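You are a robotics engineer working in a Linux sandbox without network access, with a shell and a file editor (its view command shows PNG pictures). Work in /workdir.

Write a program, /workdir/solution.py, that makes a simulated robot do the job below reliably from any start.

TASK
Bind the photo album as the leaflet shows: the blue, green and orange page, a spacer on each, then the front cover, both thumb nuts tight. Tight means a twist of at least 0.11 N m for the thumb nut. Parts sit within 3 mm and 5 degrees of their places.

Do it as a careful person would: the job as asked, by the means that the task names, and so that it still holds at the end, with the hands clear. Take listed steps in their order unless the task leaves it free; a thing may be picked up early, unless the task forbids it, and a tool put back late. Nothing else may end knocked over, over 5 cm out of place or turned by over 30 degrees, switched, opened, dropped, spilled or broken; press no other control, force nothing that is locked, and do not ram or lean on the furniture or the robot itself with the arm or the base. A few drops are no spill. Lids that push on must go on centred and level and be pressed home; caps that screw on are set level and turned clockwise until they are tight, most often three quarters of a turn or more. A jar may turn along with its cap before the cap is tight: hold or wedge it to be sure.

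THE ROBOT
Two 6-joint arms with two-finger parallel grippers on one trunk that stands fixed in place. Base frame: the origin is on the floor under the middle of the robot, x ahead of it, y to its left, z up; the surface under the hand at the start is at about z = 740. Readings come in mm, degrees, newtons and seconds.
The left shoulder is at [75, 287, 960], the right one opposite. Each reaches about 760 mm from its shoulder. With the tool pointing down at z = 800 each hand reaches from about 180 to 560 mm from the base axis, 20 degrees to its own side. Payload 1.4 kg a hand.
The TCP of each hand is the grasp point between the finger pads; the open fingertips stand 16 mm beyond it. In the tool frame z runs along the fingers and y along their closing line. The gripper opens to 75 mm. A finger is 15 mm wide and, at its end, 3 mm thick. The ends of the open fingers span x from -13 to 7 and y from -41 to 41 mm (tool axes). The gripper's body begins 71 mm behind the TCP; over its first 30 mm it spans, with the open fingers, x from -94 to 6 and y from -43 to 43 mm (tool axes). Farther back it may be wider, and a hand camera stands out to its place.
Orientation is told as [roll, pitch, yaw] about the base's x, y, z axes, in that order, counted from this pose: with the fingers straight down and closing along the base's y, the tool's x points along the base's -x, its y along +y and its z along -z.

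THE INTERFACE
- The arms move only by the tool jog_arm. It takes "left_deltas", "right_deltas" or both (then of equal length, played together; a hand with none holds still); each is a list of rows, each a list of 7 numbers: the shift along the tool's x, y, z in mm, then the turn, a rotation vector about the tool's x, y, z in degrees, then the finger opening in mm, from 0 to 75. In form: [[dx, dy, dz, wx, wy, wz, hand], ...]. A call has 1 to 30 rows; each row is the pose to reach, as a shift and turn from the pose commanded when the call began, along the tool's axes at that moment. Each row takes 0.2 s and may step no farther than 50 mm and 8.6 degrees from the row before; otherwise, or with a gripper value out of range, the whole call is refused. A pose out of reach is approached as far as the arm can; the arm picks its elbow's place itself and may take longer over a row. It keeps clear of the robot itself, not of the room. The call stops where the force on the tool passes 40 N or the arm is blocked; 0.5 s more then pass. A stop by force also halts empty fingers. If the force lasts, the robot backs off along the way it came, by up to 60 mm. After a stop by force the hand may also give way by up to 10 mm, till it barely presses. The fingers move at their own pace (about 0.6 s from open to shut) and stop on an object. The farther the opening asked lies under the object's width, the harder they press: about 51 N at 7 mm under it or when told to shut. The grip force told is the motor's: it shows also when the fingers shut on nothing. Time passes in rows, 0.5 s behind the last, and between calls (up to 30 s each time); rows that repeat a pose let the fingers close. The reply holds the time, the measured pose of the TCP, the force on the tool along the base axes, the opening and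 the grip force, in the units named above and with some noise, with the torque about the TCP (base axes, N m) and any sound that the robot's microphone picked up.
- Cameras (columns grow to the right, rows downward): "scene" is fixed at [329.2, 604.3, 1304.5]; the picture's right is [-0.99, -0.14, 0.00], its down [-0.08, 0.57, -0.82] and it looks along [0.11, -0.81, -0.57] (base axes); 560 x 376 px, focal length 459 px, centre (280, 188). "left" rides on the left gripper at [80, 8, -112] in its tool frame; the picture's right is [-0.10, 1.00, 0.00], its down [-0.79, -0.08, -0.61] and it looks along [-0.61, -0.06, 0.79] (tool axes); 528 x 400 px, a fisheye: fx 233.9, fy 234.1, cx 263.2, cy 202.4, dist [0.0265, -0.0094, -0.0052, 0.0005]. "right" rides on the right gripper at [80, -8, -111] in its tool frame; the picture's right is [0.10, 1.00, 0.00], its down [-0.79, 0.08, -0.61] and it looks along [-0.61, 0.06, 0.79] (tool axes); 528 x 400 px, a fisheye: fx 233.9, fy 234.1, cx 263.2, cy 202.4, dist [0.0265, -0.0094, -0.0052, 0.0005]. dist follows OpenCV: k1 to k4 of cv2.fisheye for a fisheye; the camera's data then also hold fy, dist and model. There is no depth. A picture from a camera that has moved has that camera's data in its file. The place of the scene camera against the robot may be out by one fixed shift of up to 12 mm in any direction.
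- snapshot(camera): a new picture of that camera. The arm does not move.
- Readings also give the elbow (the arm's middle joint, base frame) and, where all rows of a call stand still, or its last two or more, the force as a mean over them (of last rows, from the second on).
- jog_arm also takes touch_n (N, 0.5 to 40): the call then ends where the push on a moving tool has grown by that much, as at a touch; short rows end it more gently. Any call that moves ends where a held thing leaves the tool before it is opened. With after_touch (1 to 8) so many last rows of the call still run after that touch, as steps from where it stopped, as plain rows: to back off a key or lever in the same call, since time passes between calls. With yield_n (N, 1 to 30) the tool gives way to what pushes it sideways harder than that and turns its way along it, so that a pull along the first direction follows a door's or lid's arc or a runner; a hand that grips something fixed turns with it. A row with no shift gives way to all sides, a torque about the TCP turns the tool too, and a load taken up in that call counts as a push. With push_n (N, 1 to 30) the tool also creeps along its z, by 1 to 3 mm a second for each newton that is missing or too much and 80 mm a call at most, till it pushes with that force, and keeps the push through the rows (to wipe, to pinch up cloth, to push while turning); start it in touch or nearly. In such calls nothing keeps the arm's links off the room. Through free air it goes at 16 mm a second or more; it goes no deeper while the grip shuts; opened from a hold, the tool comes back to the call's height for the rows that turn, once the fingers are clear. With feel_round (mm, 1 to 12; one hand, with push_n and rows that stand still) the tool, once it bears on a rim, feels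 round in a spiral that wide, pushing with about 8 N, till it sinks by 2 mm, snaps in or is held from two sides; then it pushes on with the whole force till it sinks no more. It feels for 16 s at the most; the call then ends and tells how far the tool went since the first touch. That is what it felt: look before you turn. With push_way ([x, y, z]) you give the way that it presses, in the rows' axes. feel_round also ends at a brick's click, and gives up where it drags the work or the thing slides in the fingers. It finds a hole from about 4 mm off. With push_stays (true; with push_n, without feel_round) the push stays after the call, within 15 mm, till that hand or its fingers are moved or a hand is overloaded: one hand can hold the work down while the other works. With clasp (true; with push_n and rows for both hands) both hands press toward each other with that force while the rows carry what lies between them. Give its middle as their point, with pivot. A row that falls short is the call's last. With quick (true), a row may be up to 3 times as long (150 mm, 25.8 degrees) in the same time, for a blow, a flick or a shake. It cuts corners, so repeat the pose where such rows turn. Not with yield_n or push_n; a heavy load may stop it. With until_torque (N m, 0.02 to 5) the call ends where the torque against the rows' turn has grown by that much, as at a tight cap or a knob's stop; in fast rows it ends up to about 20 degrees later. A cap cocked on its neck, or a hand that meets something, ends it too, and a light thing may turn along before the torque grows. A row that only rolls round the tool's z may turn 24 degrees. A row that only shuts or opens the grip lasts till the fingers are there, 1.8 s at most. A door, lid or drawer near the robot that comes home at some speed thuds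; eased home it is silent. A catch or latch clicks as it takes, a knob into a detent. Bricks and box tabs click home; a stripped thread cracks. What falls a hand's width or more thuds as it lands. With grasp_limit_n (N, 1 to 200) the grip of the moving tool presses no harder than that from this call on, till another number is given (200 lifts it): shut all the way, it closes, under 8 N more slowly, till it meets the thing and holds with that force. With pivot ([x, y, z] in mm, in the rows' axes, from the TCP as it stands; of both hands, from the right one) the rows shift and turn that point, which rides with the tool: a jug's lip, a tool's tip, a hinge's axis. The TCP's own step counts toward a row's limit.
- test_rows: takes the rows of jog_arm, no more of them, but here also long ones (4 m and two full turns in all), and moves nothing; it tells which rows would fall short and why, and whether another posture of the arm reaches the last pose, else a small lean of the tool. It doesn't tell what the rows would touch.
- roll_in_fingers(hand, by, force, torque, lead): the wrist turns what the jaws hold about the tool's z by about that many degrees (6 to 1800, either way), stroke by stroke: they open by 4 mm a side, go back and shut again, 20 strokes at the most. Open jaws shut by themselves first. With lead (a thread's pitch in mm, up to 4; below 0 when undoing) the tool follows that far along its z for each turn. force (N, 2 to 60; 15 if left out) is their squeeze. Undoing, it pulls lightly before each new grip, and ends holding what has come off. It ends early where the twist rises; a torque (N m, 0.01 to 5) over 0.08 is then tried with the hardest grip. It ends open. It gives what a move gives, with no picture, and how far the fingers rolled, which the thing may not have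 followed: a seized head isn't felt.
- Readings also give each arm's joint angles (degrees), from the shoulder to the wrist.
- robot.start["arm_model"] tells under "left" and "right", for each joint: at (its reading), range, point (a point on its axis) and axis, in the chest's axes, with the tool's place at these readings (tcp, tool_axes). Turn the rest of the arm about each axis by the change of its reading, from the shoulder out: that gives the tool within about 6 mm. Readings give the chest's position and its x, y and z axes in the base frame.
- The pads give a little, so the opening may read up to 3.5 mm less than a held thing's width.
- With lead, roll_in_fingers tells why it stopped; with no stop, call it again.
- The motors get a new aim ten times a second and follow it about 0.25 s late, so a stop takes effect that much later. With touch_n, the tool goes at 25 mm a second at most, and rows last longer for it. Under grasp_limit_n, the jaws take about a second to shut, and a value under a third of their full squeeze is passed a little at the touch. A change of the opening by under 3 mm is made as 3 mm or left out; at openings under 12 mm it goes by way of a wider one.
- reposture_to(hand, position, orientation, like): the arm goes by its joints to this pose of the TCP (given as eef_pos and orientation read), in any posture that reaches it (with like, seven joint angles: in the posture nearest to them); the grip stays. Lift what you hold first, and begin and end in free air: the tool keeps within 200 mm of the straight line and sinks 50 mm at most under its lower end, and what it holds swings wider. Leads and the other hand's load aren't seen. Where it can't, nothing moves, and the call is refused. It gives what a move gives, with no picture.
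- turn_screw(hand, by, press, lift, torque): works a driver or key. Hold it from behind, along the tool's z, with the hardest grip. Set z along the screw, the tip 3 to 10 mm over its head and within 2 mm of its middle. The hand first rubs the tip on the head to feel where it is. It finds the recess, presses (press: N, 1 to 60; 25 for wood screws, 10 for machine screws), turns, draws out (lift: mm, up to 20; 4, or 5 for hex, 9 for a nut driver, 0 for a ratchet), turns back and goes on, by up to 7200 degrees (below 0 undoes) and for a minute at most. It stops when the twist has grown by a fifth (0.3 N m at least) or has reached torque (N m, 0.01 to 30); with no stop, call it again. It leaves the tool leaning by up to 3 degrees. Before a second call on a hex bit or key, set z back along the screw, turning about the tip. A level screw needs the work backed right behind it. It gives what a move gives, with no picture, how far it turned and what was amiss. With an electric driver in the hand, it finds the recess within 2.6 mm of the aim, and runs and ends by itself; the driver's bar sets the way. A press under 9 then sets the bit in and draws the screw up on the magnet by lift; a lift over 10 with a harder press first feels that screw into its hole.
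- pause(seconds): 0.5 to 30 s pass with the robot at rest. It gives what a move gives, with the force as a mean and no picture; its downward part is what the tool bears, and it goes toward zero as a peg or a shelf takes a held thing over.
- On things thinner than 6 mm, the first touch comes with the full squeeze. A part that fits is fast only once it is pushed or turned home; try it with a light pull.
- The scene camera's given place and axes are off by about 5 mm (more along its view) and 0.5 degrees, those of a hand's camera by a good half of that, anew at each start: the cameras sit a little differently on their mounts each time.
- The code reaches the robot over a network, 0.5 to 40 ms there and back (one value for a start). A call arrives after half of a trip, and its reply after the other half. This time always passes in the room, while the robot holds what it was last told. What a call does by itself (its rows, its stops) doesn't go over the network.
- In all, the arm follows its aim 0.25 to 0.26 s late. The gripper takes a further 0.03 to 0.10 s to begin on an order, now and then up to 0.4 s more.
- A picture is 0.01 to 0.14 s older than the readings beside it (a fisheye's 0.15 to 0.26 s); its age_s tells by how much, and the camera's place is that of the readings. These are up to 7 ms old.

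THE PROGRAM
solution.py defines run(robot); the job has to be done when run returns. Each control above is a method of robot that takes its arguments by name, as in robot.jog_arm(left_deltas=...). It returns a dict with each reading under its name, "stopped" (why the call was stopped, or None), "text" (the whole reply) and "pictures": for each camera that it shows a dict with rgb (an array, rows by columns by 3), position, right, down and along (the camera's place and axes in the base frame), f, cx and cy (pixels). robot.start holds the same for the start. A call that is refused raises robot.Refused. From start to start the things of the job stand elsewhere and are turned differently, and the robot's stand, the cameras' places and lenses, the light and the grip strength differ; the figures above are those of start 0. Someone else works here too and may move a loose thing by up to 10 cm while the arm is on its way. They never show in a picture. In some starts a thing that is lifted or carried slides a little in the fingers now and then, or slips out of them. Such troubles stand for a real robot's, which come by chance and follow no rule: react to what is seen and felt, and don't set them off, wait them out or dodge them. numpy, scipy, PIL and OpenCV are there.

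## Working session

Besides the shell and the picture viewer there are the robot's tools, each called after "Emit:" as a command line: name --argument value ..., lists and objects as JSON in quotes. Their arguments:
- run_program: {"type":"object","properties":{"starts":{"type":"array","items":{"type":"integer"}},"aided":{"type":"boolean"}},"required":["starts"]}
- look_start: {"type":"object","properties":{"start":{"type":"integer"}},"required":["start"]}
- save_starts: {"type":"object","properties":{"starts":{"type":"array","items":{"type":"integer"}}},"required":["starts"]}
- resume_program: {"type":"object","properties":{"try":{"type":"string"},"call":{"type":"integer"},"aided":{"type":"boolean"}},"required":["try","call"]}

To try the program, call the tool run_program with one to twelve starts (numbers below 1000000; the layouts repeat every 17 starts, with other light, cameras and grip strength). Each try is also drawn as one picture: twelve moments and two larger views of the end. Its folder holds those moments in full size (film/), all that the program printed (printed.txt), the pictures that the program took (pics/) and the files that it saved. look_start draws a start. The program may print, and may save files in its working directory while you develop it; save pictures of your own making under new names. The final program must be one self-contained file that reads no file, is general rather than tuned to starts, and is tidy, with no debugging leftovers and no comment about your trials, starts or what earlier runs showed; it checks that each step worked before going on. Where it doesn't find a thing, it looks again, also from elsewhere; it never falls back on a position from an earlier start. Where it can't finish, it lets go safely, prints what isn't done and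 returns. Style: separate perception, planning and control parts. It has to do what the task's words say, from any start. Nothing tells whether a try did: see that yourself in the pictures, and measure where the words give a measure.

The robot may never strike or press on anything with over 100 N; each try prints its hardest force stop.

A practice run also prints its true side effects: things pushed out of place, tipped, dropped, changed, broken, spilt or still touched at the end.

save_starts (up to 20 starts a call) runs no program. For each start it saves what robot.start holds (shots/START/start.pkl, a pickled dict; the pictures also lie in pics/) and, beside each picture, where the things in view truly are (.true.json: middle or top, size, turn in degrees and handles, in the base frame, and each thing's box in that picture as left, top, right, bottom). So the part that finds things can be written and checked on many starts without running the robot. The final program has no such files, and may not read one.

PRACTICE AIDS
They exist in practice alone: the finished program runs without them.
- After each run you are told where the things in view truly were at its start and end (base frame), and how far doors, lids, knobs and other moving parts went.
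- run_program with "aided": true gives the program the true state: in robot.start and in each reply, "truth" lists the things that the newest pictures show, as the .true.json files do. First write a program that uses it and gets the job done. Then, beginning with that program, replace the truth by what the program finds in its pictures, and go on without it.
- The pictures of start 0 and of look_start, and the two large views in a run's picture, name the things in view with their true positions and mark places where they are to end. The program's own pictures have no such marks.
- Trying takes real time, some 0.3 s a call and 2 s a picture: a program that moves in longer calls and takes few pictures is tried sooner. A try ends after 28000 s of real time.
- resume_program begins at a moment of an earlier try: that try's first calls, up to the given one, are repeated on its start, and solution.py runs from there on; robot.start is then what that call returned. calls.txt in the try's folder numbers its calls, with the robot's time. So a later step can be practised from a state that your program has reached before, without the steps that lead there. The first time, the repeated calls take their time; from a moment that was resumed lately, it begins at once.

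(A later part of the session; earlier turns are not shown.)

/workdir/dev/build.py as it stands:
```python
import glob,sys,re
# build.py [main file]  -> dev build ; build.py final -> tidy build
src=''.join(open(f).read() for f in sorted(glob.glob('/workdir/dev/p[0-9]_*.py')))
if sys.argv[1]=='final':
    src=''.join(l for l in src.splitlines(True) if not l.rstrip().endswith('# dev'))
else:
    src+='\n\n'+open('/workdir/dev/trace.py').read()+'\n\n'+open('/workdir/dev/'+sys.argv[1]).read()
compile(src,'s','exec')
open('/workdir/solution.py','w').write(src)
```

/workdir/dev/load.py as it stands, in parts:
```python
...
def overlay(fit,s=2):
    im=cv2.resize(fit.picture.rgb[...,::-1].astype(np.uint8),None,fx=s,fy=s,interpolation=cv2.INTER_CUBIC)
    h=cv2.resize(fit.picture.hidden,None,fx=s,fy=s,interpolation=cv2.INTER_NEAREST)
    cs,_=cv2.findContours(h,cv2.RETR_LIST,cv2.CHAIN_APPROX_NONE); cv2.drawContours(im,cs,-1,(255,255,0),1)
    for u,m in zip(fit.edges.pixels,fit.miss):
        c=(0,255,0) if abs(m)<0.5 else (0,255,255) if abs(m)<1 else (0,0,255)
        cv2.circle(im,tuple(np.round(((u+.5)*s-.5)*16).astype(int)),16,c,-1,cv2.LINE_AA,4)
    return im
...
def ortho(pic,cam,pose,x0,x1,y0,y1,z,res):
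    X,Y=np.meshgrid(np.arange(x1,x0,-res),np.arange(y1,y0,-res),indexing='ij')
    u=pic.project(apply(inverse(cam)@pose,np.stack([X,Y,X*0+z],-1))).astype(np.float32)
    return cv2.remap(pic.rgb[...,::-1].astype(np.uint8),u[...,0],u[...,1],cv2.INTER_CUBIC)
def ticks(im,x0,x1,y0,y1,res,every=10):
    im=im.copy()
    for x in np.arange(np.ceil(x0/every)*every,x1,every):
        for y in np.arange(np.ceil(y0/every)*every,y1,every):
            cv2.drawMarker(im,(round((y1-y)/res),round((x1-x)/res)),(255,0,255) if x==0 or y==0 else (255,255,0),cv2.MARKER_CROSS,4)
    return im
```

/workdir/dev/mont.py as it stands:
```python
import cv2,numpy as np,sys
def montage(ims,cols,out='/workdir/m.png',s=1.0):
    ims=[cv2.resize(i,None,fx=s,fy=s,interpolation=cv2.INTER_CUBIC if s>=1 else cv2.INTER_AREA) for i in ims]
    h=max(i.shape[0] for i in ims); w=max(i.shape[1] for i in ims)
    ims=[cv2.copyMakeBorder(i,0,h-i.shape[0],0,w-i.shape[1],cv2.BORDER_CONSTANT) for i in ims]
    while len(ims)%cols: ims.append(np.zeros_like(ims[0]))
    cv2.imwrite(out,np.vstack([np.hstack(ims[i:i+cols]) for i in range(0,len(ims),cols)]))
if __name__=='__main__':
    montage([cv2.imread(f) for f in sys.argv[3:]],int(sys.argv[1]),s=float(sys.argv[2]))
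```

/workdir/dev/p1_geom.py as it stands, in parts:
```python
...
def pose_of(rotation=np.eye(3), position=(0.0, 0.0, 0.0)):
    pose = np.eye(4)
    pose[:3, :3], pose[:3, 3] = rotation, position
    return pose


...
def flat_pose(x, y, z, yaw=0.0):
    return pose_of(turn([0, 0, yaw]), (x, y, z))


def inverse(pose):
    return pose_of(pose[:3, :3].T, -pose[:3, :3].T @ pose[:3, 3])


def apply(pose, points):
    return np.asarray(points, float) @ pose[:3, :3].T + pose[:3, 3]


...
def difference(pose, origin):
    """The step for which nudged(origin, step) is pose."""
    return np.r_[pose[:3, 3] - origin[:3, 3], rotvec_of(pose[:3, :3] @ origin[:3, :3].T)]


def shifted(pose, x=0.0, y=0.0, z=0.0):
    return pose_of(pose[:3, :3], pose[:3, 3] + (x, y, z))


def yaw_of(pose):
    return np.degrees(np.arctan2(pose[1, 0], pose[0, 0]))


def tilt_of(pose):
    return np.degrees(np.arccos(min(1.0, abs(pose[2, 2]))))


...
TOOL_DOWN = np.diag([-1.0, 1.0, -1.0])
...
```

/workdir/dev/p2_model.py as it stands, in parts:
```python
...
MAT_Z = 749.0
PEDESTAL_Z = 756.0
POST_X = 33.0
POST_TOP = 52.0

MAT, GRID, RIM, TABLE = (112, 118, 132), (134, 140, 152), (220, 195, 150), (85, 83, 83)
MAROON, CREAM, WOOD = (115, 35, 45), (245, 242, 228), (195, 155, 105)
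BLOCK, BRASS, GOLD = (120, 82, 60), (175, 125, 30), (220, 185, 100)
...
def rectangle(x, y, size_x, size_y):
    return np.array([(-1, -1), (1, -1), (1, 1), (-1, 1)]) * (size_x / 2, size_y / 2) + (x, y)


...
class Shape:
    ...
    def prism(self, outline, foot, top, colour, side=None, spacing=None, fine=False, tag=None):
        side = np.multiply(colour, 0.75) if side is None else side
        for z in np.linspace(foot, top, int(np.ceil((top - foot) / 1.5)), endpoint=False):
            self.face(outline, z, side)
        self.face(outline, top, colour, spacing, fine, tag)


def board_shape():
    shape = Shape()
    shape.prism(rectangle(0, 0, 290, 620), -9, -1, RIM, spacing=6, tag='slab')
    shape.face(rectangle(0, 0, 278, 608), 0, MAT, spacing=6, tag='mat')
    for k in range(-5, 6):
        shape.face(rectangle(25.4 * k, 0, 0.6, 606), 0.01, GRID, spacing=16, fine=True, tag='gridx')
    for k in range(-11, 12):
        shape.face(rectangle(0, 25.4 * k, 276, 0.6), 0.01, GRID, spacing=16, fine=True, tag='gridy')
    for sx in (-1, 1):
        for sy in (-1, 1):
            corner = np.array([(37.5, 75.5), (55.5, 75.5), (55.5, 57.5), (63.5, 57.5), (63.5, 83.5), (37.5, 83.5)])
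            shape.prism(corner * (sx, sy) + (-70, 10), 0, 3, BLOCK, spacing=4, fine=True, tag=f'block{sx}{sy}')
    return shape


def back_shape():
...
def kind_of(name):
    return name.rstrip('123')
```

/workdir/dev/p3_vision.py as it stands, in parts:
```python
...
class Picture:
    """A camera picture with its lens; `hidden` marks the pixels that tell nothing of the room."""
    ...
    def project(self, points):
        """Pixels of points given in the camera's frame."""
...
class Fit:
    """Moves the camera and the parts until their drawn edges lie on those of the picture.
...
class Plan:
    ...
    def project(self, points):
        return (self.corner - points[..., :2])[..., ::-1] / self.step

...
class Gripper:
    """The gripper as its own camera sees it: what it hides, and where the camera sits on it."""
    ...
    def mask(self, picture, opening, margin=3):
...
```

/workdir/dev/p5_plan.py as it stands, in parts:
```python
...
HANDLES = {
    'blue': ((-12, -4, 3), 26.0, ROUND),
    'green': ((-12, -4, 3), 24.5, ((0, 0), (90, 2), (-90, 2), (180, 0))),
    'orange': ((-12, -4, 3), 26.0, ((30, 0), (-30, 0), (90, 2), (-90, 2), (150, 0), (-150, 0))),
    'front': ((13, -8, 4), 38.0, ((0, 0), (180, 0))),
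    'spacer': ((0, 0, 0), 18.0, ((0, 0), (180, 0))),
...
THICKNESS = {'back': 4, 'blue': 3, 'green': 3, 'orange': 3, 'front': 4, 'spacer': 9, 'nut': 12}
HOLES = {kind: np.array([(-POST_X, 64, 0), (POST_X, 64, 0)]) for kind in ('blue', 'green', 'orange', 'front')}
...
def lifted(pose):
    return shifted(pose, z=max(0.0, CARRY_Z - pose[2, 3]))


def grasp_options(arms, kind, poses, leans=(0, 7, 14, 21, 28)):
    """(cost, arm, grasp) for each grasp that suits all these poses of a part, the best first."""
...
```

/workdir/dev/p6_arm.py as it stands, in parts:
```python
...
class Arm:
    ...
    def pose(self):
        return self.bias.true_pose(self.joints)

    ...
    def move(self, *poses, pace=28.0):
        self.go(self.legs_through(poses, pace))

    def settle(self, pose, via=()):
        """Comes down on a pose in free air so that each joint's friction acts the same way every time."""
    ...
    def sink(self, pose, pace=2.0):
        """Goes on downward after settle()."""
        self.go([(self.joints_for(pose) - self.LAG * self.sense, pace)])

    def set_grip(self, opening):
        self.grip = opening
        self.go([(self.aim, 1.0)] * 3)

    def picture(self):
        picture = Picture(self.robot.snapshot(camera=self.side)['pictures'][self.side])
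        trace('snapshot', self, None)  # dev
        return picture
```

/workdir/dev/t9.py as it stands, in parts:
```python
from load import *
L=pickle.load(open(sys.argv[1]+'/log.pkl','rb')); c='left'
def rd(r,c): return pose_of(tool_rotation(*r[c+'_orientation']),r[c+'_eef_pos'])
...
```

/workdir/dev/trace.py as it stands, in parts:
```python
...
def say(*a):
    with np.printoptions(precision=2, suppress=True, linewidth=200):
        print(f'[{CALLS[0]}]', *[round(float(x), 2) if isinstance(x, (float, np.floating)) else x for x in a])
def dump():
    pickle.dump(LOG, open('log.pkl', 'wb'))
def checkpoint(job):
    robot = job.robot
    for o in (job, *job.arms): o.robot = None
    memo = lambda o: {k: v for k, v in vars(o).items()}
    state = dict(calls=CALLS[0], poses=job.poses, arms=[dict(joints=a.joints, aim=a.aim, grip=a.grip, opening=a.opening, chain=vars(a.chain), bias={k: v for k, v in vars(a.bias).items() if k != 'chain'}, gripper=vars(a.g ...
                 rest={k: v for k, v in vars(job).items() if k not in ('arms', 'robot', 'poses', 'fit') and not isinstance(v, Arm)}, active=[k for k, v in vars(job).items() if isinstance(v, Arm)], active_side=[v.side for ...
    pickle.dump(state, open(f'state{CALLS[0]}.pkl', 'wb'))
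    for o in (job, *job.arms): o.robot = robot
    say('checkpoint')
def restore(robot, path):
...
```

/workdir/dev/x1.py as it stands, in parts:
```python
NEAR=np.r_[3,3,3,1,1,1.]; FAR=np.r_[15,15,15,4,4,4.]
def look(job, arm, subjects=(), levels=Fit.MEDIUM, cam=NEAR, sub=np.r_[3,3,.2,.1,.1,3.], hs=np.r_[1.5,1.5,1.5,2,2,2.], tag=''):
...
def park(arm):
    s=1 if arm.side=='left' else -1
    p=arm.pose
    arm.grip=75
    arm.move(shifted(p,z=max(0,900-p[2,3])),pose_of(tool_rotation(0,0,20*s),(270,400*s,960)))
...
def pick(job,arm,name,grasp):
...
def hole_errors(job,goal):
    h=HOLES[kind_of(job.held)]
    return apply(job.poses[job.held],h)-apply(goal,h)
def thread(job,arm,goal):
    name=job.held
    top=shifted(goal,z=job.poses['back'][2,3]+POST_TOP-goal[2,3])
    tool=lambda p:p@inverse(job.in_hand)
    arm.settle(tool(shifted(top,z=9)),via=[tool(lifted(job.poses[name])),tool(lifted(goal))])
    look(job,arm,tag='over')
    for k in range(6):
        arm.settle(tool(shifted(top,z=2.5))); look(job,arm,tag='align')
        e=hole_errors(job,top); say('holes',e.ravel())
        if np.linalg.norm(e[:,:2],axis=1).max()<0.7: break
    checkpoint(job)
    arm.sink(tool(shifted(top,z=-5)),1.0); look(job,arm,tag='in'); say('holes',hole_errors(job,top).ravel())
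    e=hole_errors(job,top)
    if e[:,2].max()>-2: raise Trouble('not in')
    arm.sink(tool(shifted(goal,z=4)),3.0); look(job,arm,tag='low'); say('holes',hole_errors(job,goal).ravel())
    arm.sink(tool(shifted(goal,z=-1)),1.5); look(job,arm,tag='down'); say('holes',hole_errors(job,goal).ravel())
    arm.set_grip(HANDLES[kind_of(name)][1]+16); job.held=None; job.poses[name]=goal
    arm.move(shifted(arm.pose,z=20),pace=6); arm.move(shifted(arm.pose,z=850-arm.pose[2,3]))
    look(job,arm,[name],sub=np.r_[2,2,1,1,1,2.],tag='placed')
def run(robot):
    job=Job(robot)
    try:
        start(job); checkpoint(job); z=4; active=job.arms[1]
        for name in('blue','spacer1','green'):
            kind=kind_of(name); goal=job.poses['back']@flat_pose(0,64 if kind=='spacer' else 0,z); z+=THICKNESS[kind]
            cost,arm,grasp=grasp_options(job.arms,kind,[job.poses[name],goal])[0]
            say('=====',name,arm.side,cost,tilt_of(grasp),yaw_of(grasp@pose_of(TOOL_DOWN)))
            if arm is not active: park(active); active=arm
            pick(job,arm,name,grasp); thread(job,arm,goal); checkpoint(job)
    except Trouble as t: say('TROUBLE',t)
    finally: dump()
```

View /workdir/m.png

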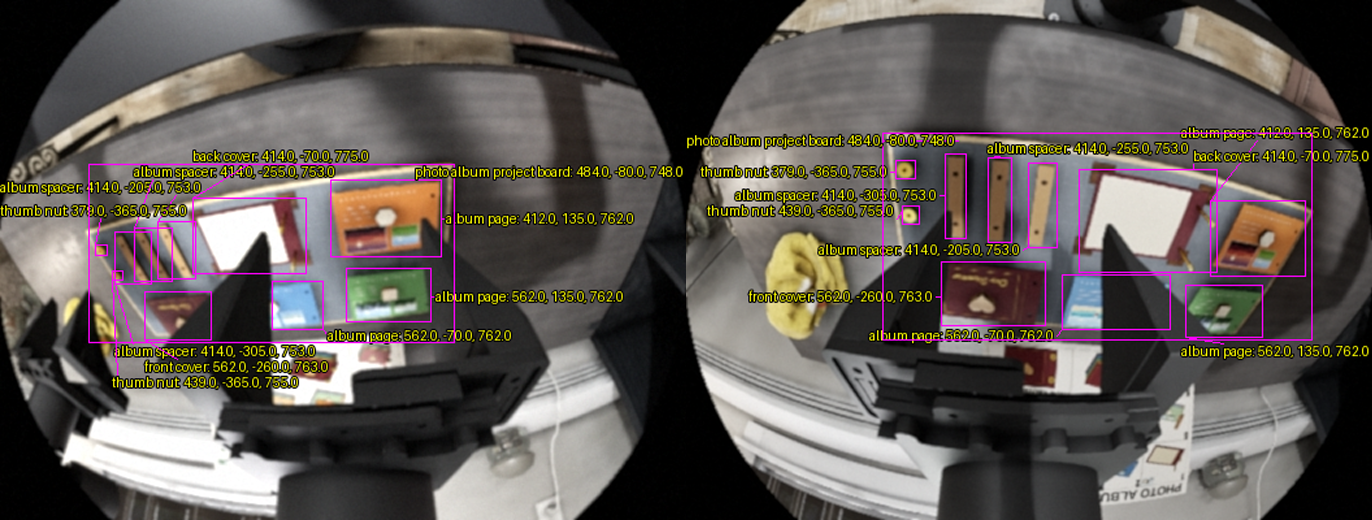

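```bash
cd /workdir/dev; cat > see.py <<'PYEOF'
# see.py RUN cols scale call call ...   (pictures by my call numbers)
import sys,glob,pickle,json,cv2,numpy as np
sys.path.insert(0,'/workdir/dev')
from mont import montage
def pics(run):
    run=glob.glob(f'/workdir/runs/{run}*')[0] if not run.startswith('/') else run
    L=pickle.load(open(run+'/log.pkl','rb'))
    files=[f for f in sorted(glob.glob(run+'/pics/*.png'),key=lambda f:int(f.split('/')[-1].split('_')[0]))]
    calls=[e['call'] for e in L if e['tag']=='snapshot']
    return L,dict(zip(calls,files[len(files)-len(calls):]))
def data(f):
    d=json.load(open(f[:-4]+'.json')); d['rgb']=cv2.imread(f)[...,::-1]; return d
if __name__=='__main__':
    L,P=pics(sys.argv[1]); ims=[]
    for c in sys.argv[4:]:
        im=cv2.imread(P[int(c)])[20:330,50:480].copy(); cv2.putText(im,c,(5,15),0,0.5,(0,255,255),1); ims.append(im)
    montage(ims,int(sys.argv[2]),s=float(sys.argv[3]))
PYEOF
python see.py 007 3 1.3 34 48 63 73 91 97; cat ../runs/007_start2/pics/034_right.json;  python - <<'PYEOF'
import pickle,numpy as np
L=pickle.load(open('/workdir/runs/007_start2/log.pkl','rb'))
for e in L:
    if e['tag']=='jog' and e['call'] in (88,90,92,94): print(e['call'],e['reply']['left_eef_pos'],e['reply']['left_wrist_force'],e['reply']['left_ft_torque'],e['reply']['left_opening'],e['aim']-e['joints']); print([ t for t in e['reply'].get('truth',[]) if 'page' in t['name']][:12])
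PYEOF
```

```text
{"position": [348.3, -34.0, 868.4], "right": [-0.1131, 0.9931, -0.0297], "down": [0.6345, 0.0951, 0.7671], "along": [0.7647, 0.0679, -0.6409], "f": 233.9, "cx": 263.2, "cy": 202.4, "fy": 234.1, "dist": [0.0265, -0.0094, -0.0052, 0.0005], "model": "fisheye", "age_s": 0.226}88 [302.9, -26.7, 816.5] [0.8, -0.1, 0.8] [0.01, 0.02, 0.01] 22.6 [-0.06895261  0.36034529  0.3576462  -0.42428186 -0.23092631 -0.10811169]
[{'name': 'album page', 'centre': [314.0, -21.0, 759.0], 'size': [146.0, 106.0, 12.0], 'yaw': -90.0, 'tilt': 0, 'foot_top_z': [753.0, 765.0]}, {'name': 'album page', 'centre': [313.0, -20.0, 802.0], 'size': [146.0, 106.0, 12.0], 'yaw': -90.0, 'tilt': 0, 'foot_top_z': [796.0, 808.0]}, {'name': 'album page', 'centre': [312.0, 185.0, 762.0], 'size': [146.0, 106.0, 12.0], 'yaw': -90.0, 'tilt': 0, 'foot_top_z': [756.0, 768.0]}]
90 [303.3, -26.7, 810.7] [1.4, -2.0, 10.2] [0.74, 0.21, -0.04] 22.6 [ 0.01611445  2.6065966   1.70995362 -3.86095087 -0.13890223 -0.092842  ]
[{'name': 'album page', 'centre': [314.0, -21.0, 759.0], 'size': [146.0, 106.0, 12.0], 'yaw': -90.0, 'tilt': 0, 'foot_top_z': [753.0, 765.0]}, {'name': 'album page', 'centre': [314.0, -20.0, 797.0], 'size': [146.0, 106.0, 12.0], 'yaw': -90.0, 'tilt': 1, 'foot_top_z': [789.0, 805.0]}, {'name': 'album page', 'centre': [312.0, 185.0, 762.0], 'size': [146.0, 106.0, 12.0], 'yaw': -90.0, 'tilt': 0, 'foot_top_z': [756.0, 768.0]}]
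92 [302.5, -26.7, 810.7] [0.5, -0.6, 13.1] [0.86, 0.26, 0.03] 22.6 [ 8.82158803e-04  3.34079096e+00  1.97420488e+00 -4.83240557e+00
  7.62672208e-02  5.93089633e-02]
[{'name': 'album page', 'centre': [314.0, -21.0, 759.0], 'size': [146.0, 106.0, 12.0], 'yaw': -90.0, 'tilt': 0, 'foot_top_z': [753.0, 765.0]}, {'name': 'album page', 'centre': [314.0, -20.0, 797.0], 'size': [146.0, 106.0, 12.0], 'yaw': -90.0, 'tilt': 1, 'foot_top_z': [790.0, 805.0]}, {'name': 'album page', 'centre': [312.0, 185.0, 762.0], 'size': [146.0, 106.0, 12.0], 'yaw': -90.0, 'tilt': 0, 'foot_top_z': [756.0, 768.0]}]
94 [302.3, -26.7, 786.0] [0.3, -0.3, 3.8] [0.06, 0.02, 0.01] 40.7 [-0.01682668  0.69483963  0.4092736  -0.76239027  0.09770164  0.13936366]
[{'name': 'album page', 'centre': [314.0, -21.0, 759.0], 'size': [146.0, 106.0, 12.0], 'yaw': -90.0, 'tilt': 0, 'foot_top_z': [753.0, 765.0]}, {'name': 'album page', 'centre': [313.0, -20.0, 771.0], 'size': [146.0, 106.0, 12.0], 'yaw': -90.0, 'tilt': 0, 'foot_top_z': [764.0, 777.0]}, {'name': 'album page', 'centre': [312.0, 185.0, 762.0], 'size': [146.0, 106.0, 12.0], 'yaw': -90.0, 'tilt': 0, 'foot_top_z': [756.0, 768.0]}]
```

View /workdir/m.png

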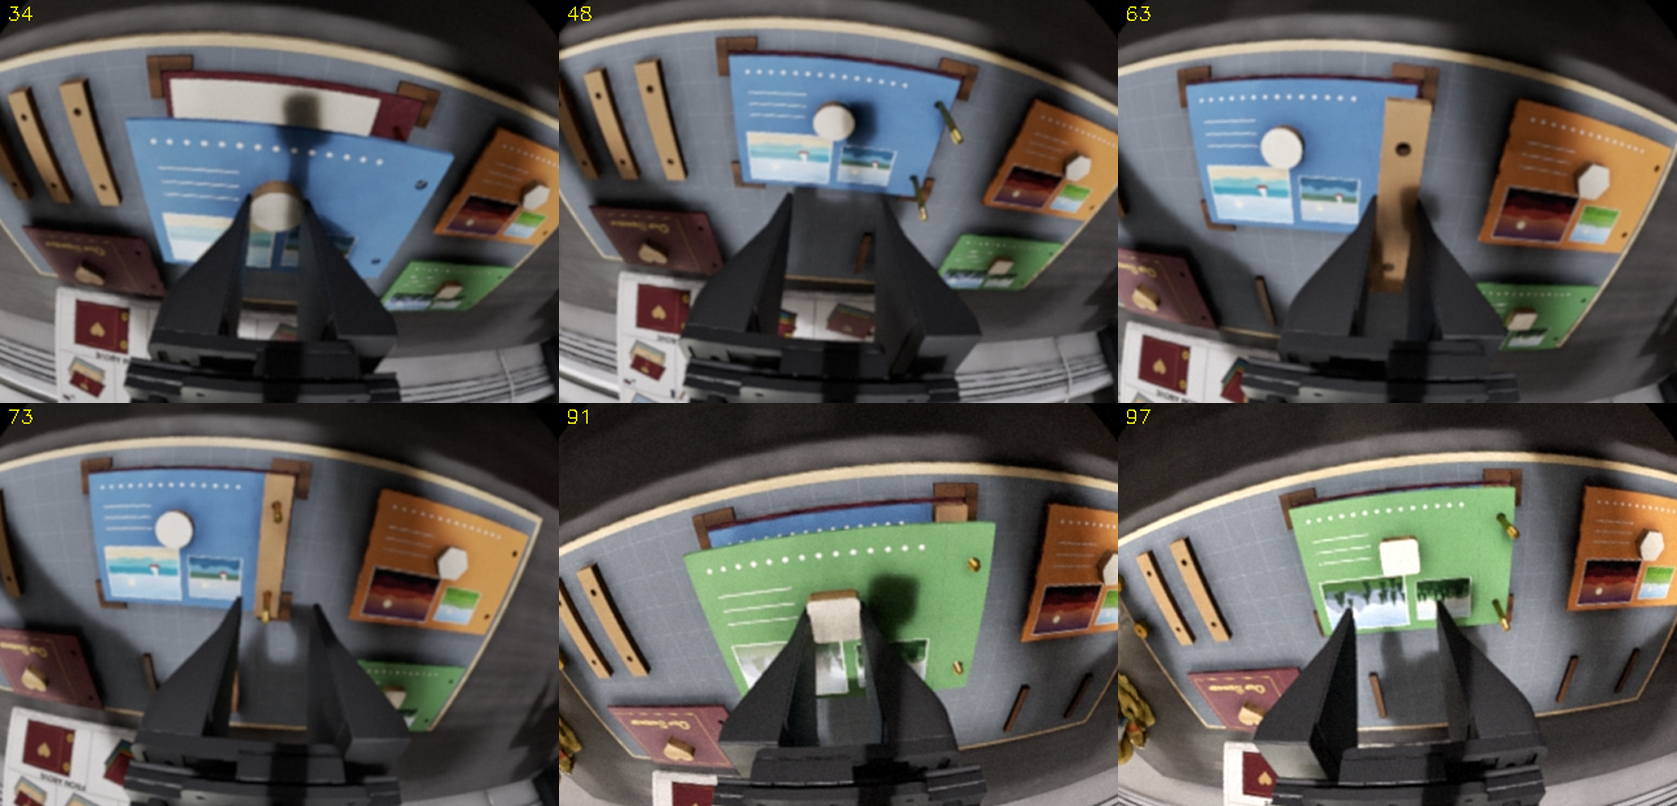

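```bash
cd /workdir/dev; python - <<'PYEOF'
s=open('x1.py').read()
s=s[:s.index('def run(robot):')]
open('xlib.py','w').write(s)
PYEOF
cat xlib.py > x2.py; cat >> x2.py <<'PYEOF'
def run(robot):
    job=restore(robot,'/workdir/runs/007_start2/state38.pkl'); arm=job.arms[1]
    goal=job.poses['back']@flat_pose(0,0,4); top=shifted(goal,z=48); tool=lambda p:p@inverse(job.in_hand)
    back0=job.poses['back']
    try:
        for depth in(5,25):
            arm.sink(tool(shifted(top,z=-depth)),1.0)
            for dx,dy in((6,0),(-6,0),(0,0),(0,6),(0,-6),(0,0)):
                arm.sink(tool(shifted(top,dx,dy,-depth)),2.0)
                picture=arm.picture(); arm.gripper.mask(picture,arm.opening)
                poses=dict(job.poses); poses['blue']=arm.pose@job.in_hand
                f=Fit(picture,arm.pose@arm.gripper.mount,poses,{'camera':NEAR,'back':np.r_[2,2,1,2,2,2.],'blue':np.r_[1,1,1,1,1,1.]},Fit.MEDIUM,held='blue')
                say(depth,dx,dy,'holes',(apply(f.poses['blue'],HOLES['blue'])-apply(top,HOLES['blue'])).ravel(),'back',difference(f.poses['back'],back0),'F',arm.force,arm.torque)
    except Trouble as t: say('TROUBLE',t)
    finally: dump()
PYEOF
python build.py x2.py
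```

```text
(no output)
```

Emit:
resume_program --try "007_start2" --call 38 --aided true

```text
start 2: the program ran to its end; ended at 93 s after 26 calls; force stops 0; side effects: album page blue is still touched; picture: runs/008_start2/film.png
truly, at the start (base frame, mm): album page middle [462.0, -20.0, 762.0], turned -90.0 degrees; album spacer middle [314.0, -155.0, 753.0], turned -90.0 degrees; album page middle [462.0, 185.0, 762.0], turned -90.0 degrees; album spacer middle [314.0, -205.0, 753.0], turned -90.0 degrees; album page middle [312.0, 185.0, 762.0], turned -90.0 degrees; album spacer middle [314.0, -255.0, 753.0], turned -90.0 degrees; front cover middle [462.0, -210.0, 763.0], turned -90.0 degrees; thumb nut middle [279.0, -315.0, 755.0], turned -90.0 degrees; thumb nut middle [339.0, -315.0, 755.0], turned -90.0 degrees; back cover middle [314.0, -20.0, 775.0], turned -90.0 degrees; photo album project board middle [384.0, -30.0, 748.0], turned -90.0 degrees; photo album leaflet middle [669.0, -125.0, 873.0], turned -90.0 degrees; yellow rainbow t-shirt middle [494.0, -549.0, 773.0], its own corners (two of the hem, then the upper outer ends) [[428.0, -552.0, 741.0], [484.0, -554.0, 741.0], [522.0, -647.0, 741.0], [436.0, -471.0, 746.0]], the middle of its top edge [577.0, -555.0, 742.0], 20% lying open
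truly, at the end (base frame, mm): album page middle [313.0, -21.0, 779.0], turned -90.0 degrees; album spacer middle [314.0, -155.0, 753.0], turned -90.0 degrees; album page middle [462.0, 185.0, 762.0], turned -90.0 degrees; album spacer middle [314.0, -205.0, 753.0], turned -90.0 degrees; album page middle [312.0, 185.0, 762.0], turned -90.0 degrees; album spacer middle [314.0, -255.0, 753.0], turned -90.0 degrees; front cover middle [462.0, -210.0, 763.0], turned -90.0 degrees; thumb nut middle [279.0, -315.0, 755.0], turned -90.0 degrees; thumb nut middle [339.0, -315.0, 755.0], turned -90.0 degrees; back cover middle [313.0, -21.0, 775.0], turned -90.0 degrees; photo album project board middle [384.0, -30.0, 748.0], turned -90.0 degrees; photo album leaflet middle [669.0, -125.0, 873.0], turned -90.0 degrees
[41] 5 6 0 holes [ 1.76 -0.95 -7.06  1.73 -0.49 -7.88] back [ 0.83 -0.24 -0.21 -0.63 -0.03 -0.36] F [-0.8 -0.1  0.3] [-0.01  0.    0.  ]
[43] 5 -6 0 holes [-1.47 -0.63 -8.54 -1.45 -1.04 -9.23] back [-0.22 -0.59 -0.15 -0.79 -0.15 -0.04] F [ 1.9  0.3 -0.3] [ 0.    0.05 -0.07]
[45] 5 0 0 holes [-1.2  -0.28 -7.69 -1.2  -0.34 -8.33] back [-0.14 -0.55 -0.2  -0.54 -0.21  0.05] F [-0.5 -0.2 -0.8] [0.01 0.02 0.  ]
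[47] 5 0 6 holes [ 0.06  1.24 -7.37  0.05  1.19 -8.47] back [-0.42  0.38 -0.13 -0.34 -0.05 -0.06] F [-0.4 -1.1 -0.5] [ 0.    0.   -0.02]
[49] 5 0 -6 holes [-1.11 -1.95 -8.57 -1.12 -1.71 -9.38] back [-0.24 -0.93 -0.06 -0.36  0.22 -0.16] F [-0.4  2.5  0.4] [0.01 0.01 0.03]
[51] 5 0 0 holes [-0.16 -0.79 -6.82 -0.17 -0.6  -7.47] back [-0.24 -1.01 -0.17 -0.91 -0.15 -0.24] F [-1.2 -0.5  0.6] [ 0.03 -0.01  0.03]
[54] 25 6 0 holes [  1.23  -1.04 -26.73   1.19  -0.59 -28.06] back [ 0.51 -0.68 -0.15 -0.44 -0.09 -0.47] F [-0.2 -0.2 -0.2] [ 0.01 -0.01  0.02]
[56] 25 -6 0 holes [ -1.32  -0.96 -28.9   -1.3   -1.34 -29.64] back [-0.31 -0.84 -0.08 -0.2   0.06  0.05] F [ 1.3  1.2 -0.3] [ 0.03 -0.02 -0.05]
[58] 25 0 0 holes [ -0.69  -0.19 -27.87  -0.7   -0.11 -28.64] back [-0.23 -0.45 -0.09 -0.12  0.01 -0.05] F [-1.  -0.8 -0.7] [ 0.02  0.01 -0.03]
[60] 25 0 6 holes [  0.22   1.02 -27.58   0.21   1.09 -28.78] back [-0.09  0.24 -0.13 -0.42 -0.22 -0.23] F [-0.3 -1.5  0.3] [0.05 0.   0.01]
[62] 25 0 -6 holes [ -1.05  -1.8  -28.91  -1.07  -1.59 -29.72] back [-0.21 -0.98 -0.08 -0.17  0.05  0.  ] F [ 0.1  3.1 -1.2] [-0.04  0.04 -0.01]
[64] 25 0 0 holes [ -0.35  -0.9  -26.87  -0.37  -0.7  -27.73] back [-0.22 -0.94 -0.1  -0.13 -0.    0.  ] F [ 0.3 -0.6 -0.6] [ 0.02 -0.03  0.01]
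```

```bash
cd /workdir/dev; cat > t11.py <<'PYEOF'
from load import *
from see import pics,data
L,P=pics('007'); ims=[]
for call,(cx,cy) in ((97,(78,215)),(97,(78,10)),(83,(78,215))):
    e=[e for e in L if e['tag']=='look' and e['call']==call][0]
    pic=Picture(data(P[call])); B=e['poses']['board']
    im=ortho(pic,e['camera'],B@flat_pose(cx,cy,0),-60,60,-70,70,7,0.25)
    ims.append(ticks(cv2.convertScaleAbs(im,alpha=1.6),-60,60,-70,70,0.25))
montage(ims[:2],2,s=1.2)
PYEOF
python t11.py
```

```text
(no output)
```

View /workdir/m.png

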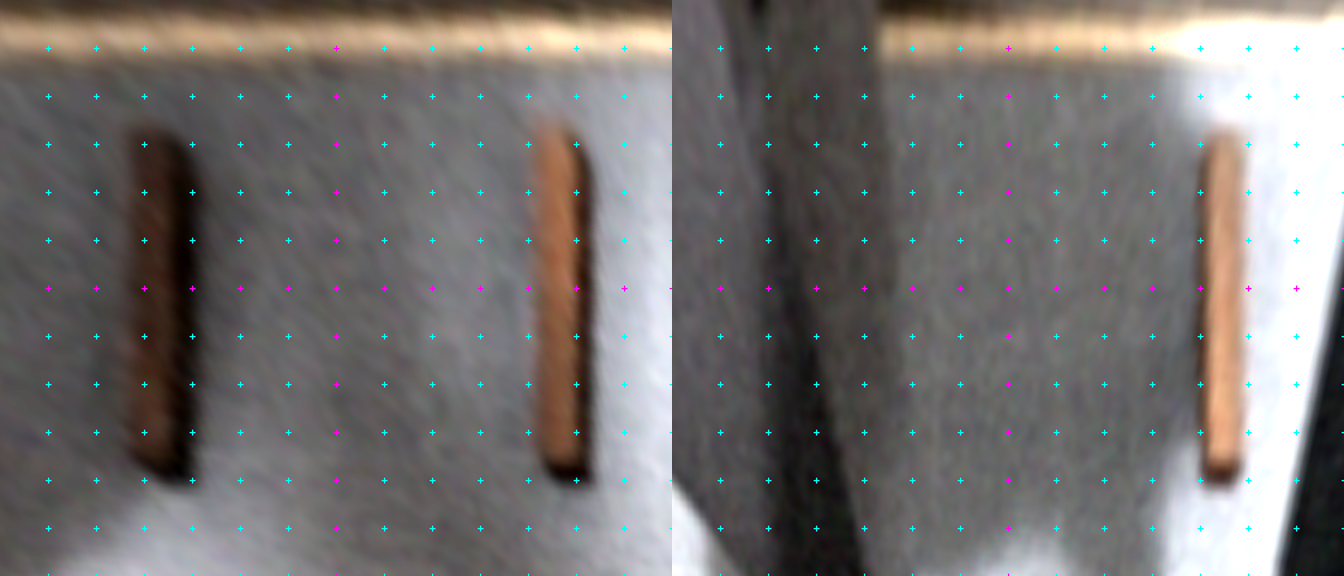

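```bash
cd /workdir/dev; python - <<'PYEOF'
s=open('p2_model.py').read()
s=s.replace('''tag=f'block{sx}{sy}')
''','''tag=f'block{sx}{sy}')
    for x, y in RAILS:
        shape.prism(rectangle(x, y, *RAIL_SIZE), 0, RAIL_HEIGHT, BLOCK, spacing=4, fine=True, tag=f'rail{x},{y}')
''')
s=s.replace('''PEDESTAL_Z = 756.0
''','')
s=s.replace('''POST_TOP = 52.0
''','''POST_TOP = 52.0
RAIL_SIZE, RAIL_HEIGHT = (70, 8), 7.0
RAILS = [(x, y + offset) for x, y in ((78, 10), (78, 215), (-72, 215), (78, -180)) for offset in (40, -45)]
''')
open('p2_model.py','w').write(s)
s=open('xlib.py').read()
a=s.index("    arm.sink(tool(shifted(goal,z=4)),3.0)"); b=s.index("    arm.set_grip(HANDLES[kind_of(name)][1]+16)")
s=s[:a]+'''    for k in range(12):
        now=(arm.pose@job.in_hand)[2,3]-goal[2,3]
        if now<1.0: break
        z=max(-1.0,now-10)
        arm.sink(tool(shifted(goal,z=z)),2.0)
        after=(arm.pose@job.in_hand)[2,3]-goal[2,3]; say('down',now,z,after,arm.force)
        if after>z+3.5:
            say('STUCK'); look(job,arm,tag='stuck'); say('holes',hole_errors(job,goal).ravel())
            arm.move(*[tool(shifted(goal,3*np.cos(a),3*np.sin(a),after+2-a*0.6)) for a in np.arange(13)*np.pi/4],tool(shifted(goal,z=after-4)),pace=4)
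    look(job,arm,tag='down'); say('holes',hole_errors(job,goal).ravel())
'''+s[b:]
s=s.replace("look(job,arm,[name],sub=np.r_[2,2,1,1,1,2.],tag='placed')","look(job,arm,[name,'back'],sub=np.r_[1,1,.3,.2,.2,1.],tag='placed')")
s=s.replace("    checkpoint(job)\n    arm.sink(tool(shifted(top,z=-5))","    arm.sink(tool(shifted(top,z=-5))")
open('xlib.py','w').write(s)
PYEOF
cat xlib.py > x3.py; cat >> x3.py <<'PYEOF'
def run(robot):
    job=restore(robot,'/workdir/runs/007_start2/state97.pkl'); active=job.arms[0]; z=19
    try:
        for name in('spacer2','orange','spacer3','front'):
            kind=kind_of(name); goal=job.poses['back']@flat_pose(0,64 if kind=='spacer' else 0,z); z+=THICKNESS[kind]
            cost,arm,grasp=grasp_options(job.arms,kind,[job.poses[name],goal])[0]
            say('=====',name,arm.side,cost,tilt_of(grasp),yaw_of(grasp@pose_of(TOOL_DOWN)))
            if arm is not active: park(active); active=arm
            pick(job,arm,name,grasp); thread(job,arm,goal); checkpoint(job)
        name='nut1'; goal=job.poses['back']@flat_pose(-33,64,52)
        cost,arm,grasp=grasp_options(job.arms,'nut',[job.poses[name],goal],leans=(0,))[0]
        say('=====',name,arm.side,cost,tilt_of(grasp),yaw_of(grasp@pose_of(TOOL_DOWN)))
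        if arm is not active: park(active); active=arm
        pick(job,arm,name,grasp)
        tool=lambda p:p@inverse(job.in_hand); top=goal
        arm.settle(tool(shifted(top,z=9)),via=[tool(lifted(job.poses[name])),tool(lifted(goal))])
        look(job,arm,['back'],sub=np.r_[.3,.3,.01,.01,.01,.3],tag='over')
        for k in range(6):
            arm.settle(tool(shifted(top,z=2.5))); look(job,arm,tag='align')
            e=hole_errors(job,top); say('holes',e.ravel())
            if np.linalg.norm(e[:,:2],axis=1).max()<0.6: break
        checkpoint(job)
    except Trouble as t: say('TROUBLE',t)
    finally: dump()
PYEOF
python build.py x3.py
```

```text
(no output)
```

Emit:
resume_program --try "007_start2" --call 97 --aided true

```text
start 2: the program ran to its end; ended at 371 s after 117 calls; force stops 0; side effects: album nut is still touched; picture: runs/009_start2/film.png
truly, at the start (base frame, mm): album page middle [462.0, -20.0, 762.0], turned -90.0 degrees; album spacer middle [314.0, -155.0, 753.0], turned -90.0 degrees; album page middle [462.0, 185.0, 762.0], turned -90.0 degrees; album spacer middle [314.0, -205.0, 753.0], turned -90.0 degrees; album page middle [312.0, 185.0, 762.0], turned -90.0 degrees; album spacer middle [314.0, -255.0, 753.0], turned -90.0 degrees; front cover middle [462.0, -210.0, 763.0], turned -90.0 degrees; thumb nut middle [279.0, -315.0, 755.0], turned -90.0 degrees; thumb nut middle [339.0, -315.0, 755.0], turned -90.0 degrees; back cover middle [314.0, -20.0, 775.0], turned -90.0 degrees; photo album project board middle [384.0, -30.0, 748.0], turned -90.0 degrees; photo album leaflet middle [669.0, -125.0, 873.0], turned -90.0 degrees; yellow rainbow t-shirt middle [494.0, -549.0, 773.0], its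 own corners (two of the hem, then the upper outer ends) [[428.0, -552.0, 741.0], [484.0, -554.0, 741.0], [522.0, -647.0, 741.0], [436.0, -471.0, 746.0]], the middle of its top edge [577.0, -555.0, 742.0], 20% lying open
truly, at the end (base frame, mm): album page middle [315.0, -21.0, 759.0], turned -90.0 degrees; album spacer middle [314.0, 44.0, 760.0], turned -90.0 degrees; album page middle [314.0, -21.0, 770.0], turned -90.0 degrees; album spacer middle [314.0, 43.0, 772.0], turned -90.0 degrees; album page middle [314.0, -21.0, 782.0], turned -90.0 degrees; album spacer middle [315.0, 43.0, 784.0], turned -90.0 degrees; front cover middle [314.0, -21.0, 795.0], turned -90.0 degrees; thumb nut middle [281.0, 43.0, 810.0], turned -90.0 degrees; thumb nut middle [339.0, -315.0, 755.0], turned -90.0 degrees; back cover middle [314.0, -20.0, 775.0], turned -90.0 degrees; photo album project board middle [384.0, -30.0, 748.0], turned -90.0 degrees; photo album leaflet middle [669.0, -125.0, 873.0], turned -90.0 degrees
 0.08] room [819.     0.71] held [-0.37 -0.14  0.11  0.34 -0.16  0.05] [243.     0.59] F [-1.  -1.3 -0.8]
[181] holes [-0.58 -0.13  1.8  -0.6   0.24  2.04]
[183] look in surprise [ 0.53 -0.4   0.06 -0.05  0.13 -0.06] room [725.     0.69] held [ 0.3   0.18 -0.19 -0.47  0.24 -0.04] [231.    0.6] F [-0.6 -0.2 -0.4]
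[183] holes [ 0.5  -0.17 -6.17  0.49  0.04 -6.83]
[184] down 6.01 -1.0 2.09 [-0.3 -0.5  3.3]
[185] down 2.09 -1.0 1.99 [2.1 0.3 3.3]
[186] down 1.99 -1.0 2.01 [1.3 1.2 1.3]
[187] down 2.01 -1.0 2.01 [1.1 0.1 2.2]
[188] down 2.01 -1.0 2.01 [0.2 1.2 2.1]
[189] down 2.01 -1.0 1.92 [0.2 0.1 2.3]
[190] down 1.92 -1.0 1.92 [0.3 0.9 1.6]
[191] down 1.92 -1.0 1.92 [ 1.  -0.1  2.1]
[192] down 1.92 -1.0 1.92 [0.9 0.2 0.5]
[193] down 1.92 -1.0 1.82 [0.6 0.5 2.5]
[194] down 1.82 -1.0 1.82 [0.3 0.5 1.8]
[195] down 1.82 -1.0 1.82 [0.8 1.7 1.7]
[196] look down surprise [ 0.3  -0.58 -0.03  0.03 -0.   -0.  ] room [716.     0.68] held [-0.04  0.01  0.16  0.1   0.76  0.02] [230.     0.63] F [0.8 1.7 1.7]
[196] holes [ 0.45 -0.01  2.97  0.44  0.06  1.65]
[200] look placed surprise [-0.44  0.81  0.15 -0.01  0.13  0.04] room [1124.      0.68] front [-0.41 -0.18 -0.37  0.03  0.06 -0.2 ] [265.     0.64] back [-0.05 -0.   -0.   -0.   -0.    0.09] [38.    0.57] F [-0.4 -0.1 -1.4]
[200] checkpoint
[200] ===== nut1 right 0.0 0.0 0.0
[203] look hover surprise [ 2.06  1.71  2.26  0.91 -0.66 -0.19] room [882.     0.46] nut1 [ 0.61 -0.09 -0.   -0.    0.    0.  ] [36.    0.59] F [ 0.4 -0.1  0.9]
[205] look at grasp surprise [ 0.55  0.53  0.12 -0.08 -0.09  0.  ] room [671.     0.43] nut1 [-0.03 -0.14 -0.    0.    0.    0.  ] [36.    0.36] F [-0.2  0.4  0.8]
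[205] grasp error [-0.92  1.14  0.23  0.17 -0.11 -0.22]
[206] closed 18.6
[207] look closed surprise [ 0.04 -0.13 -0.23 -0.05 -0.07  0.02] room [640.     0.43] nut1 [ 0.    0.72  0.   -0.   -0.    0.  ] [22.    0.13] F [0.6 0.8 1.4]
[208] lifted 18.6
[209] look lifted surprise [ 0.19 -0.06  0.13  0.16 -0.05 -0.06] room [799.     0.46] held [-0.29  0.07 -0.22 -0.01 -0.04 -0.  ] [22.    0.14] F [-0.6 -0.8 -0.5]
[212] look over surprise [-1.85 -3.27 -3.6  -1.43  0.47  0.21] room [880.     0.66] back [-0.03 -0.   -0.    0.   -0.   -0.04] [39.    0.59] held [ 0.18  0.04  0.12 -0.02  0.08 -0.  ] [22.    0.16] F [-0.4  1.1  0.8]
[214] look align surprise [ 0.46  0.38  0.19  0.21  0.1  -0.09] room [871.     0.65] held [ 0.18  0.09  0.1  -0.06  0.14 -0.  ] [22.    0.22] F [ 0.4 -0.5  0.1]
[214] holes [-0.14 -0.19  2.67]
[214] checkpoint
```

```bash
cd /workdir; grep -v -e 'look hover' -e 'look at grasp' -e 'look closed' -e 'look align' runs/009_start2/printed.txt | cut -c1-200 | head -120; head -3 runs/009_start2/calls.txt;  tail -3 runs/009_start2/calls.txt
```

```text
[97] ===== spacer2 right 0.03 0.0 0.0
[102] grasp error [-0.69  0.79  0.19  0.1   0.16  0.11]
[103] closed 16.9
[105] lifted 16.9
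[106] look lifted surprise [-0.11  1.   -0.29  0.09  0.05  0.06] room [1064.      0.63] held [ 0.44 -0.03 -0.71 -0.23 -0.29 -0.09] [61.    0.71] F [-0.3 -0.7 -0.8]
[109] look over surprise [-1.74 -3.25 -2.43 -0.7   0.34 -0.03] room [1269.      0.66] held [ 0.13 -0.08 -0.18 -0.05 -0.21 -0.16] [61.    0.67] F [ 0.3  0.8 -0.2]
[111] holes [ 0.04 -0.06  2.02  0.05 -0.29  2.4 ]
[113] look in surprise [ 0.26 -0.29  0.1  -0.01 -0.05  0.01] room [1229.      0.65] held [ 0.02 -0.    0.01 -0.04  0.04  0.01] [61.    0.67] F [-0.9 -0.4 -0.3]
[113] holes [ 0.49 -0.75 -4.85  0.49 -0.83 -5.04]
[114] down 28.08 18.08 23.9 [-0.4  1.1  3.6]
[114] STUCK
[115] look stuck surprise [-0.23 -0.04  0.17  0.04  0.06  0.  ] room [1202.      0.66] held [ 0.01 -0.01  0.01  0.03  0.   -0.01] [61.    0.61] F [-0.4  1.1  3.6]
[115] holes [ 0.7  -0.41 24.1   0.7  -0.52 24.07]
[117] down 18.84 8.84 9.36 [-0.2 -0.6  0.2]
[118] down 9.36 -0.64 -0.16 [-0.2  0.3  1.5]
[119] look down surprise [ 0.69 -0.27 -0.24 -0.01  0.08 -0.04] room [1107.      0.55] held [-0.16 -0.07  0.23  0.05 -0.15 -0.1 ] [42.    0.76] F [-0.2  0.3  1.5]
[119] holes [ 0.77 -0.31 -0.03  0.79 -0.57 -0.32]
[123] look placed surprise [-0.76  1.65 -0.36 -0.   -0.23 -0.04] room [1456.      0.62] spacer2 [ 0.29 -0.23 -0.02  0.    0.01 -0.03] [93.    0.74] back [ 0.4  -0.07  0.    0.    0.   -0.23] [45.    0
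[123] checkpoint
[123] ===== orange left 0.0 0.0 30.0
[129] grasp error [-0.33  0.29  0.14  0.04  0.08  0.07]
[130] closed 24.1
[132] lifted 23.9
[133] look lifted surprise [ 0.21 -0.56  0.26 -0.14 -0.29 -0.07] room [566.     0.64] held [-0.01  0.02  0.05  0.27 -0.13  0.09] [243.     0.71] F [-1.   0.2 -0.1]
[135] look over surprise [-0.53  1.63 -2.16  0.48  0.46  0.03] room [851.     0.63] held [-0.05 -0.08 -0.03 -0.28  0.12 -0.03] [241.    0.7] F [ 0.4 -0.8  0.3]
[137] holes [-0.27 -0.13  1.52 -0.27 -0.15  1.56]
[139] look in surprise [ 0.12  0.01  0.33 -0.    0.   -0.  ] room [798.     0.63] held [ 0.01 -0.03  0.11  0.1  -0.08 -0.02] [238.     0.72] F [-0.6  0.1  0.2]
[139] holes [ 0.46 -0.1  -4.36  0.46 -0.13 -4.22]
[140] down 19.6 9.6 9.35 [-1.4  0.   0.5]
[141] down 9.35 -0.65 0.49 [-0.2 -0.2  0. ]
[142] look down surprise [ 0.68  0.75  0.07 -0.08  0.22  0.02] room [728.     0.59] held [ 0.01  0.05 -0.04  0.05  0.03  0.06] [233.     0.73] F [-0.2 -0.2  0. ]
[142] holes [0.67 0.44 0.51 0.67 0.49 0.42]
[146] look placed surprise [-0.37 -0.57 -0.4   0.04 -0.04  0.08] room [1158.      0.67] orange [ 0.33  0.29 -0.08  0.05  0.04 -0.01] [273.     0.74] back [ 0.52  0.03  0.01 -0.    0.    0.24] [38.    
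[146] checkpoint
[146] ===== spacer3 right 0.05 0.0 0.0
[151] grasp error [ 0.33  0.26  0.5   0.16 -0.12  0.06]
[152] closed 16.9
[154] lifted 16.9
[155] look lifted surprise [-0.16  0.45  0.21  0.08  0.07  0.06] room [922.     0.58] held [ 0.25  0.04 -0.64 -0.21 -0.08  0.01] [63.    0.75] F [-0.4 -0.1 -0.5]
[158] look over surprise [-1.21 -3.19 -3.1  -1.08  0.2  -0.03] room [954.     0.66] held [ 0.22 -0.08 -0.06 -0.06 -0.28 -0.23] [63.    0.68] F [-0.2  0.1  0.3]
[160] holes [ 0.21 -0.23  0.89  0.22 -0.36  0.84]
[162] look in surprise [ 0.23  0.06  0.21 -0.02  0.01 -0.01] room [935.     0.67] held [ 0.03 -0.03 -0.03 -0.01 -0.   -0.02] [63.    0.68] F [ 0.7 -0.6  0.7]
[162] holes [ 0.76  0.48 -4.36  0.77  0.3  -4.31]
[163] down 16.69 6.69 6.49 [0.1 1.1 0.5]
[164] down 6.49 -1.0 -0.01 [-0.4  1.2  0.6]
[165] look down surprise [-0.21 -0.13 -0.15 -0.02  0.06 -0.02] room [896.     0.65] held [-0.13 -0.05  0.09  0.02 -0.06 -0.1 ] [46.    0.77] F [-0.4  1.2  0.6]
[165] holes [ 0.25 -0.13 -0.09  0.26 -0.44 -0.04]
[169] look placed surprise [ 0.74  0.65 -0.07  0.06 -0.08 -0.15] room [1091.      0.67] spacer3 [-0.22  0.32 -0.05 -0.    0.01  0.26] [82.   0.8] back [-0.11 -0.01 -0.    0.   -0.   -0.12] [37.    0.5
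[169] checkpoint
[169] ===== front right 0.25 7.0 0.0
[173] grasp error [ 0.17  0.16  0.55  0.27 -0.14  0.15]
[174] closed 36.3
[176] lifted 35.9
[177] look lifted surprise [ 0.42 -1.19 -0.61 -0.01 -0.07 -0.23] room [324.     0.74] held [ 0.96  0.43 -0.62 -0.27  0.    0.07] [247.     0.57] F [ 1.7  0.  -0.8]
[179] look over surprise [-0.95 -0.22 -0.75 -0.89  0.03  0.05] room [851.     0.69] held [-0.25 -0.16  0.15  0.35  0.08 -0.18] [243.     0.59] F [-0.3  0.4 -0.8]
[181] holes [-0.58 -0.13  1.8  -0.6   0.24  2.04]
[183] look in surprise [ 0.53 -0.4   0.06 -0.05  0.13 -0.06] room [725.     0.69] held [ 0.3   0.18 -0.19 -0.47  0.24 -0.04] [231.    0.6] F [-0.6 -0.2 -0.4]
[183] holes [ 0.5  -0.17 -6.17  0.49  0.04 -6.83]
[184] down 6.01 -1.0 2.09 [-0.3 -0.5  3.3]
[185] down 2.09 -1.0 1.99 [2.1 0.3 3.3]
[186] down 1.99 -1.0 2.01 [1.3 1.2 1.3]
[187] down 2.01 -1.0 2.01 [1.1 0.1 2.2]
[188] down 2.01 -1.0 2.01 [0.2 1.2 2.1]
[189] down 2.01 -1.0 1.92 [0.2 0.1 2.3]
[190] down 1.92 -1.0 1.92 [0.3 0.9 1.6]
[191] down 1.92 -1.0 1.92 [ 1.  -0.1  2.1]
[192] down 1.92 -1.0 1.92 [0.9 0.2 0.5]
[193] down 1.92 -1.0 1.82 [0.6 0.5 2.5]
[194] down 1.82 -1.0 1.82 [0.3 0.5 1.8]
[195] down 1.82 -1.0 1.82 [0.8 1.7 1.7]
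[196] look down surprise [ 0.3  -0.58 -0.03  0.03 -0.   -0.  ] room [716.     0.68] held [-0.04  0.01  0.16  0.1   0.76  0.02] [230.     0.63] F [0.8 1.7 1.7]
[196] holes [ 0.45 -0.01  2.97  0.44  0.06  1.65]
[200] look placed surprise [-0.44  0.81  0.15 -0.01  0.13  0.04] room [1124.      0.68] front [-0.41 -0.18 -0.37  0.03  0.06 -0.2 ] [265.     0.64] back [-0.05 -0.   -0.   -0.   -0.    0.09] [38.    0
[200] checkpoint
[200] ===== nut1 right 0.0 0.0 0.0
[205] grasp error [-0.92  1.14  0.23  0.17 -0.11 -0.22]
[206] closed 18.6
[208] lifted 18.6
[209] look lifted surprise [ 0.19 -0.06  0.13  0.16 -0.05 -0.06] room [799.     0.46] held [-0.29  0.07 -0.22 -0.01 -0.04 -0.  ] [22.    0.14] F [-0.6 -0.8 -0.5]
[212] look over surprise [-1.85 -3.27 -3.6  -1.43  0.47  0.21] room [880.     0.66] back [-0.03 -0.   -0.    0.   -0.   -0.04] [39.    0.59] held [ 0.18  0.04  0.12 -0.02  0.08 -0.  ] [22.    0.16] F 
[214] holes [-0.14 -0.19  2.67]
[214] checkpoint
1 4.7 s jog_arm
2 6.9 s jog_arm
3 6.9 s snapshot
212 367.3 s snapshot
213 371.2 s jog_arm
214 371.2 s snapshot
```

```bash
cd /workdir/dev; cat > t12.py <<'PYEOF'
from load import *
from see import pics,data
L,P=pics(sys.argv[1]); ims=[]; name=sys.argv[2]
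for call in map(int,sys.argv[3:]):
    e=[e for e in L if e['tag']=='look' and e['call']==call][0]
    pic=Picture(data(P[call])); Gripper(e['mount']).mask(pic,e['opening'])
    f=Fit(pic,e['camera'],e['poses'],{'camera':np.ones(6)*.01},((2.5,0),))
    u=pic.project(apply(inverse(e['camera']),e['poses'][name][:3,3]+(0,0,6))).astype(int)
    s=4; im=overlay(f,s); raw=cv2.resize(pic.rgb[...,::-1].astype(np.uint8),None,fx=s,fy=s,interpolation=cv2.INTER_CUBIC)
    cut=lambda i:i[max(0,u[1]-45)*s:(u[1]+45)*s,max(0,u[0]-45)*s:(u[0]+45)*s]
    ims.append(np.vstack([cut(raw),cut(im)]))
montage(ims,len(ims))
PYEOF
python t12.py 009 nut1 203 205 209 214
```

```text
(no output)
```

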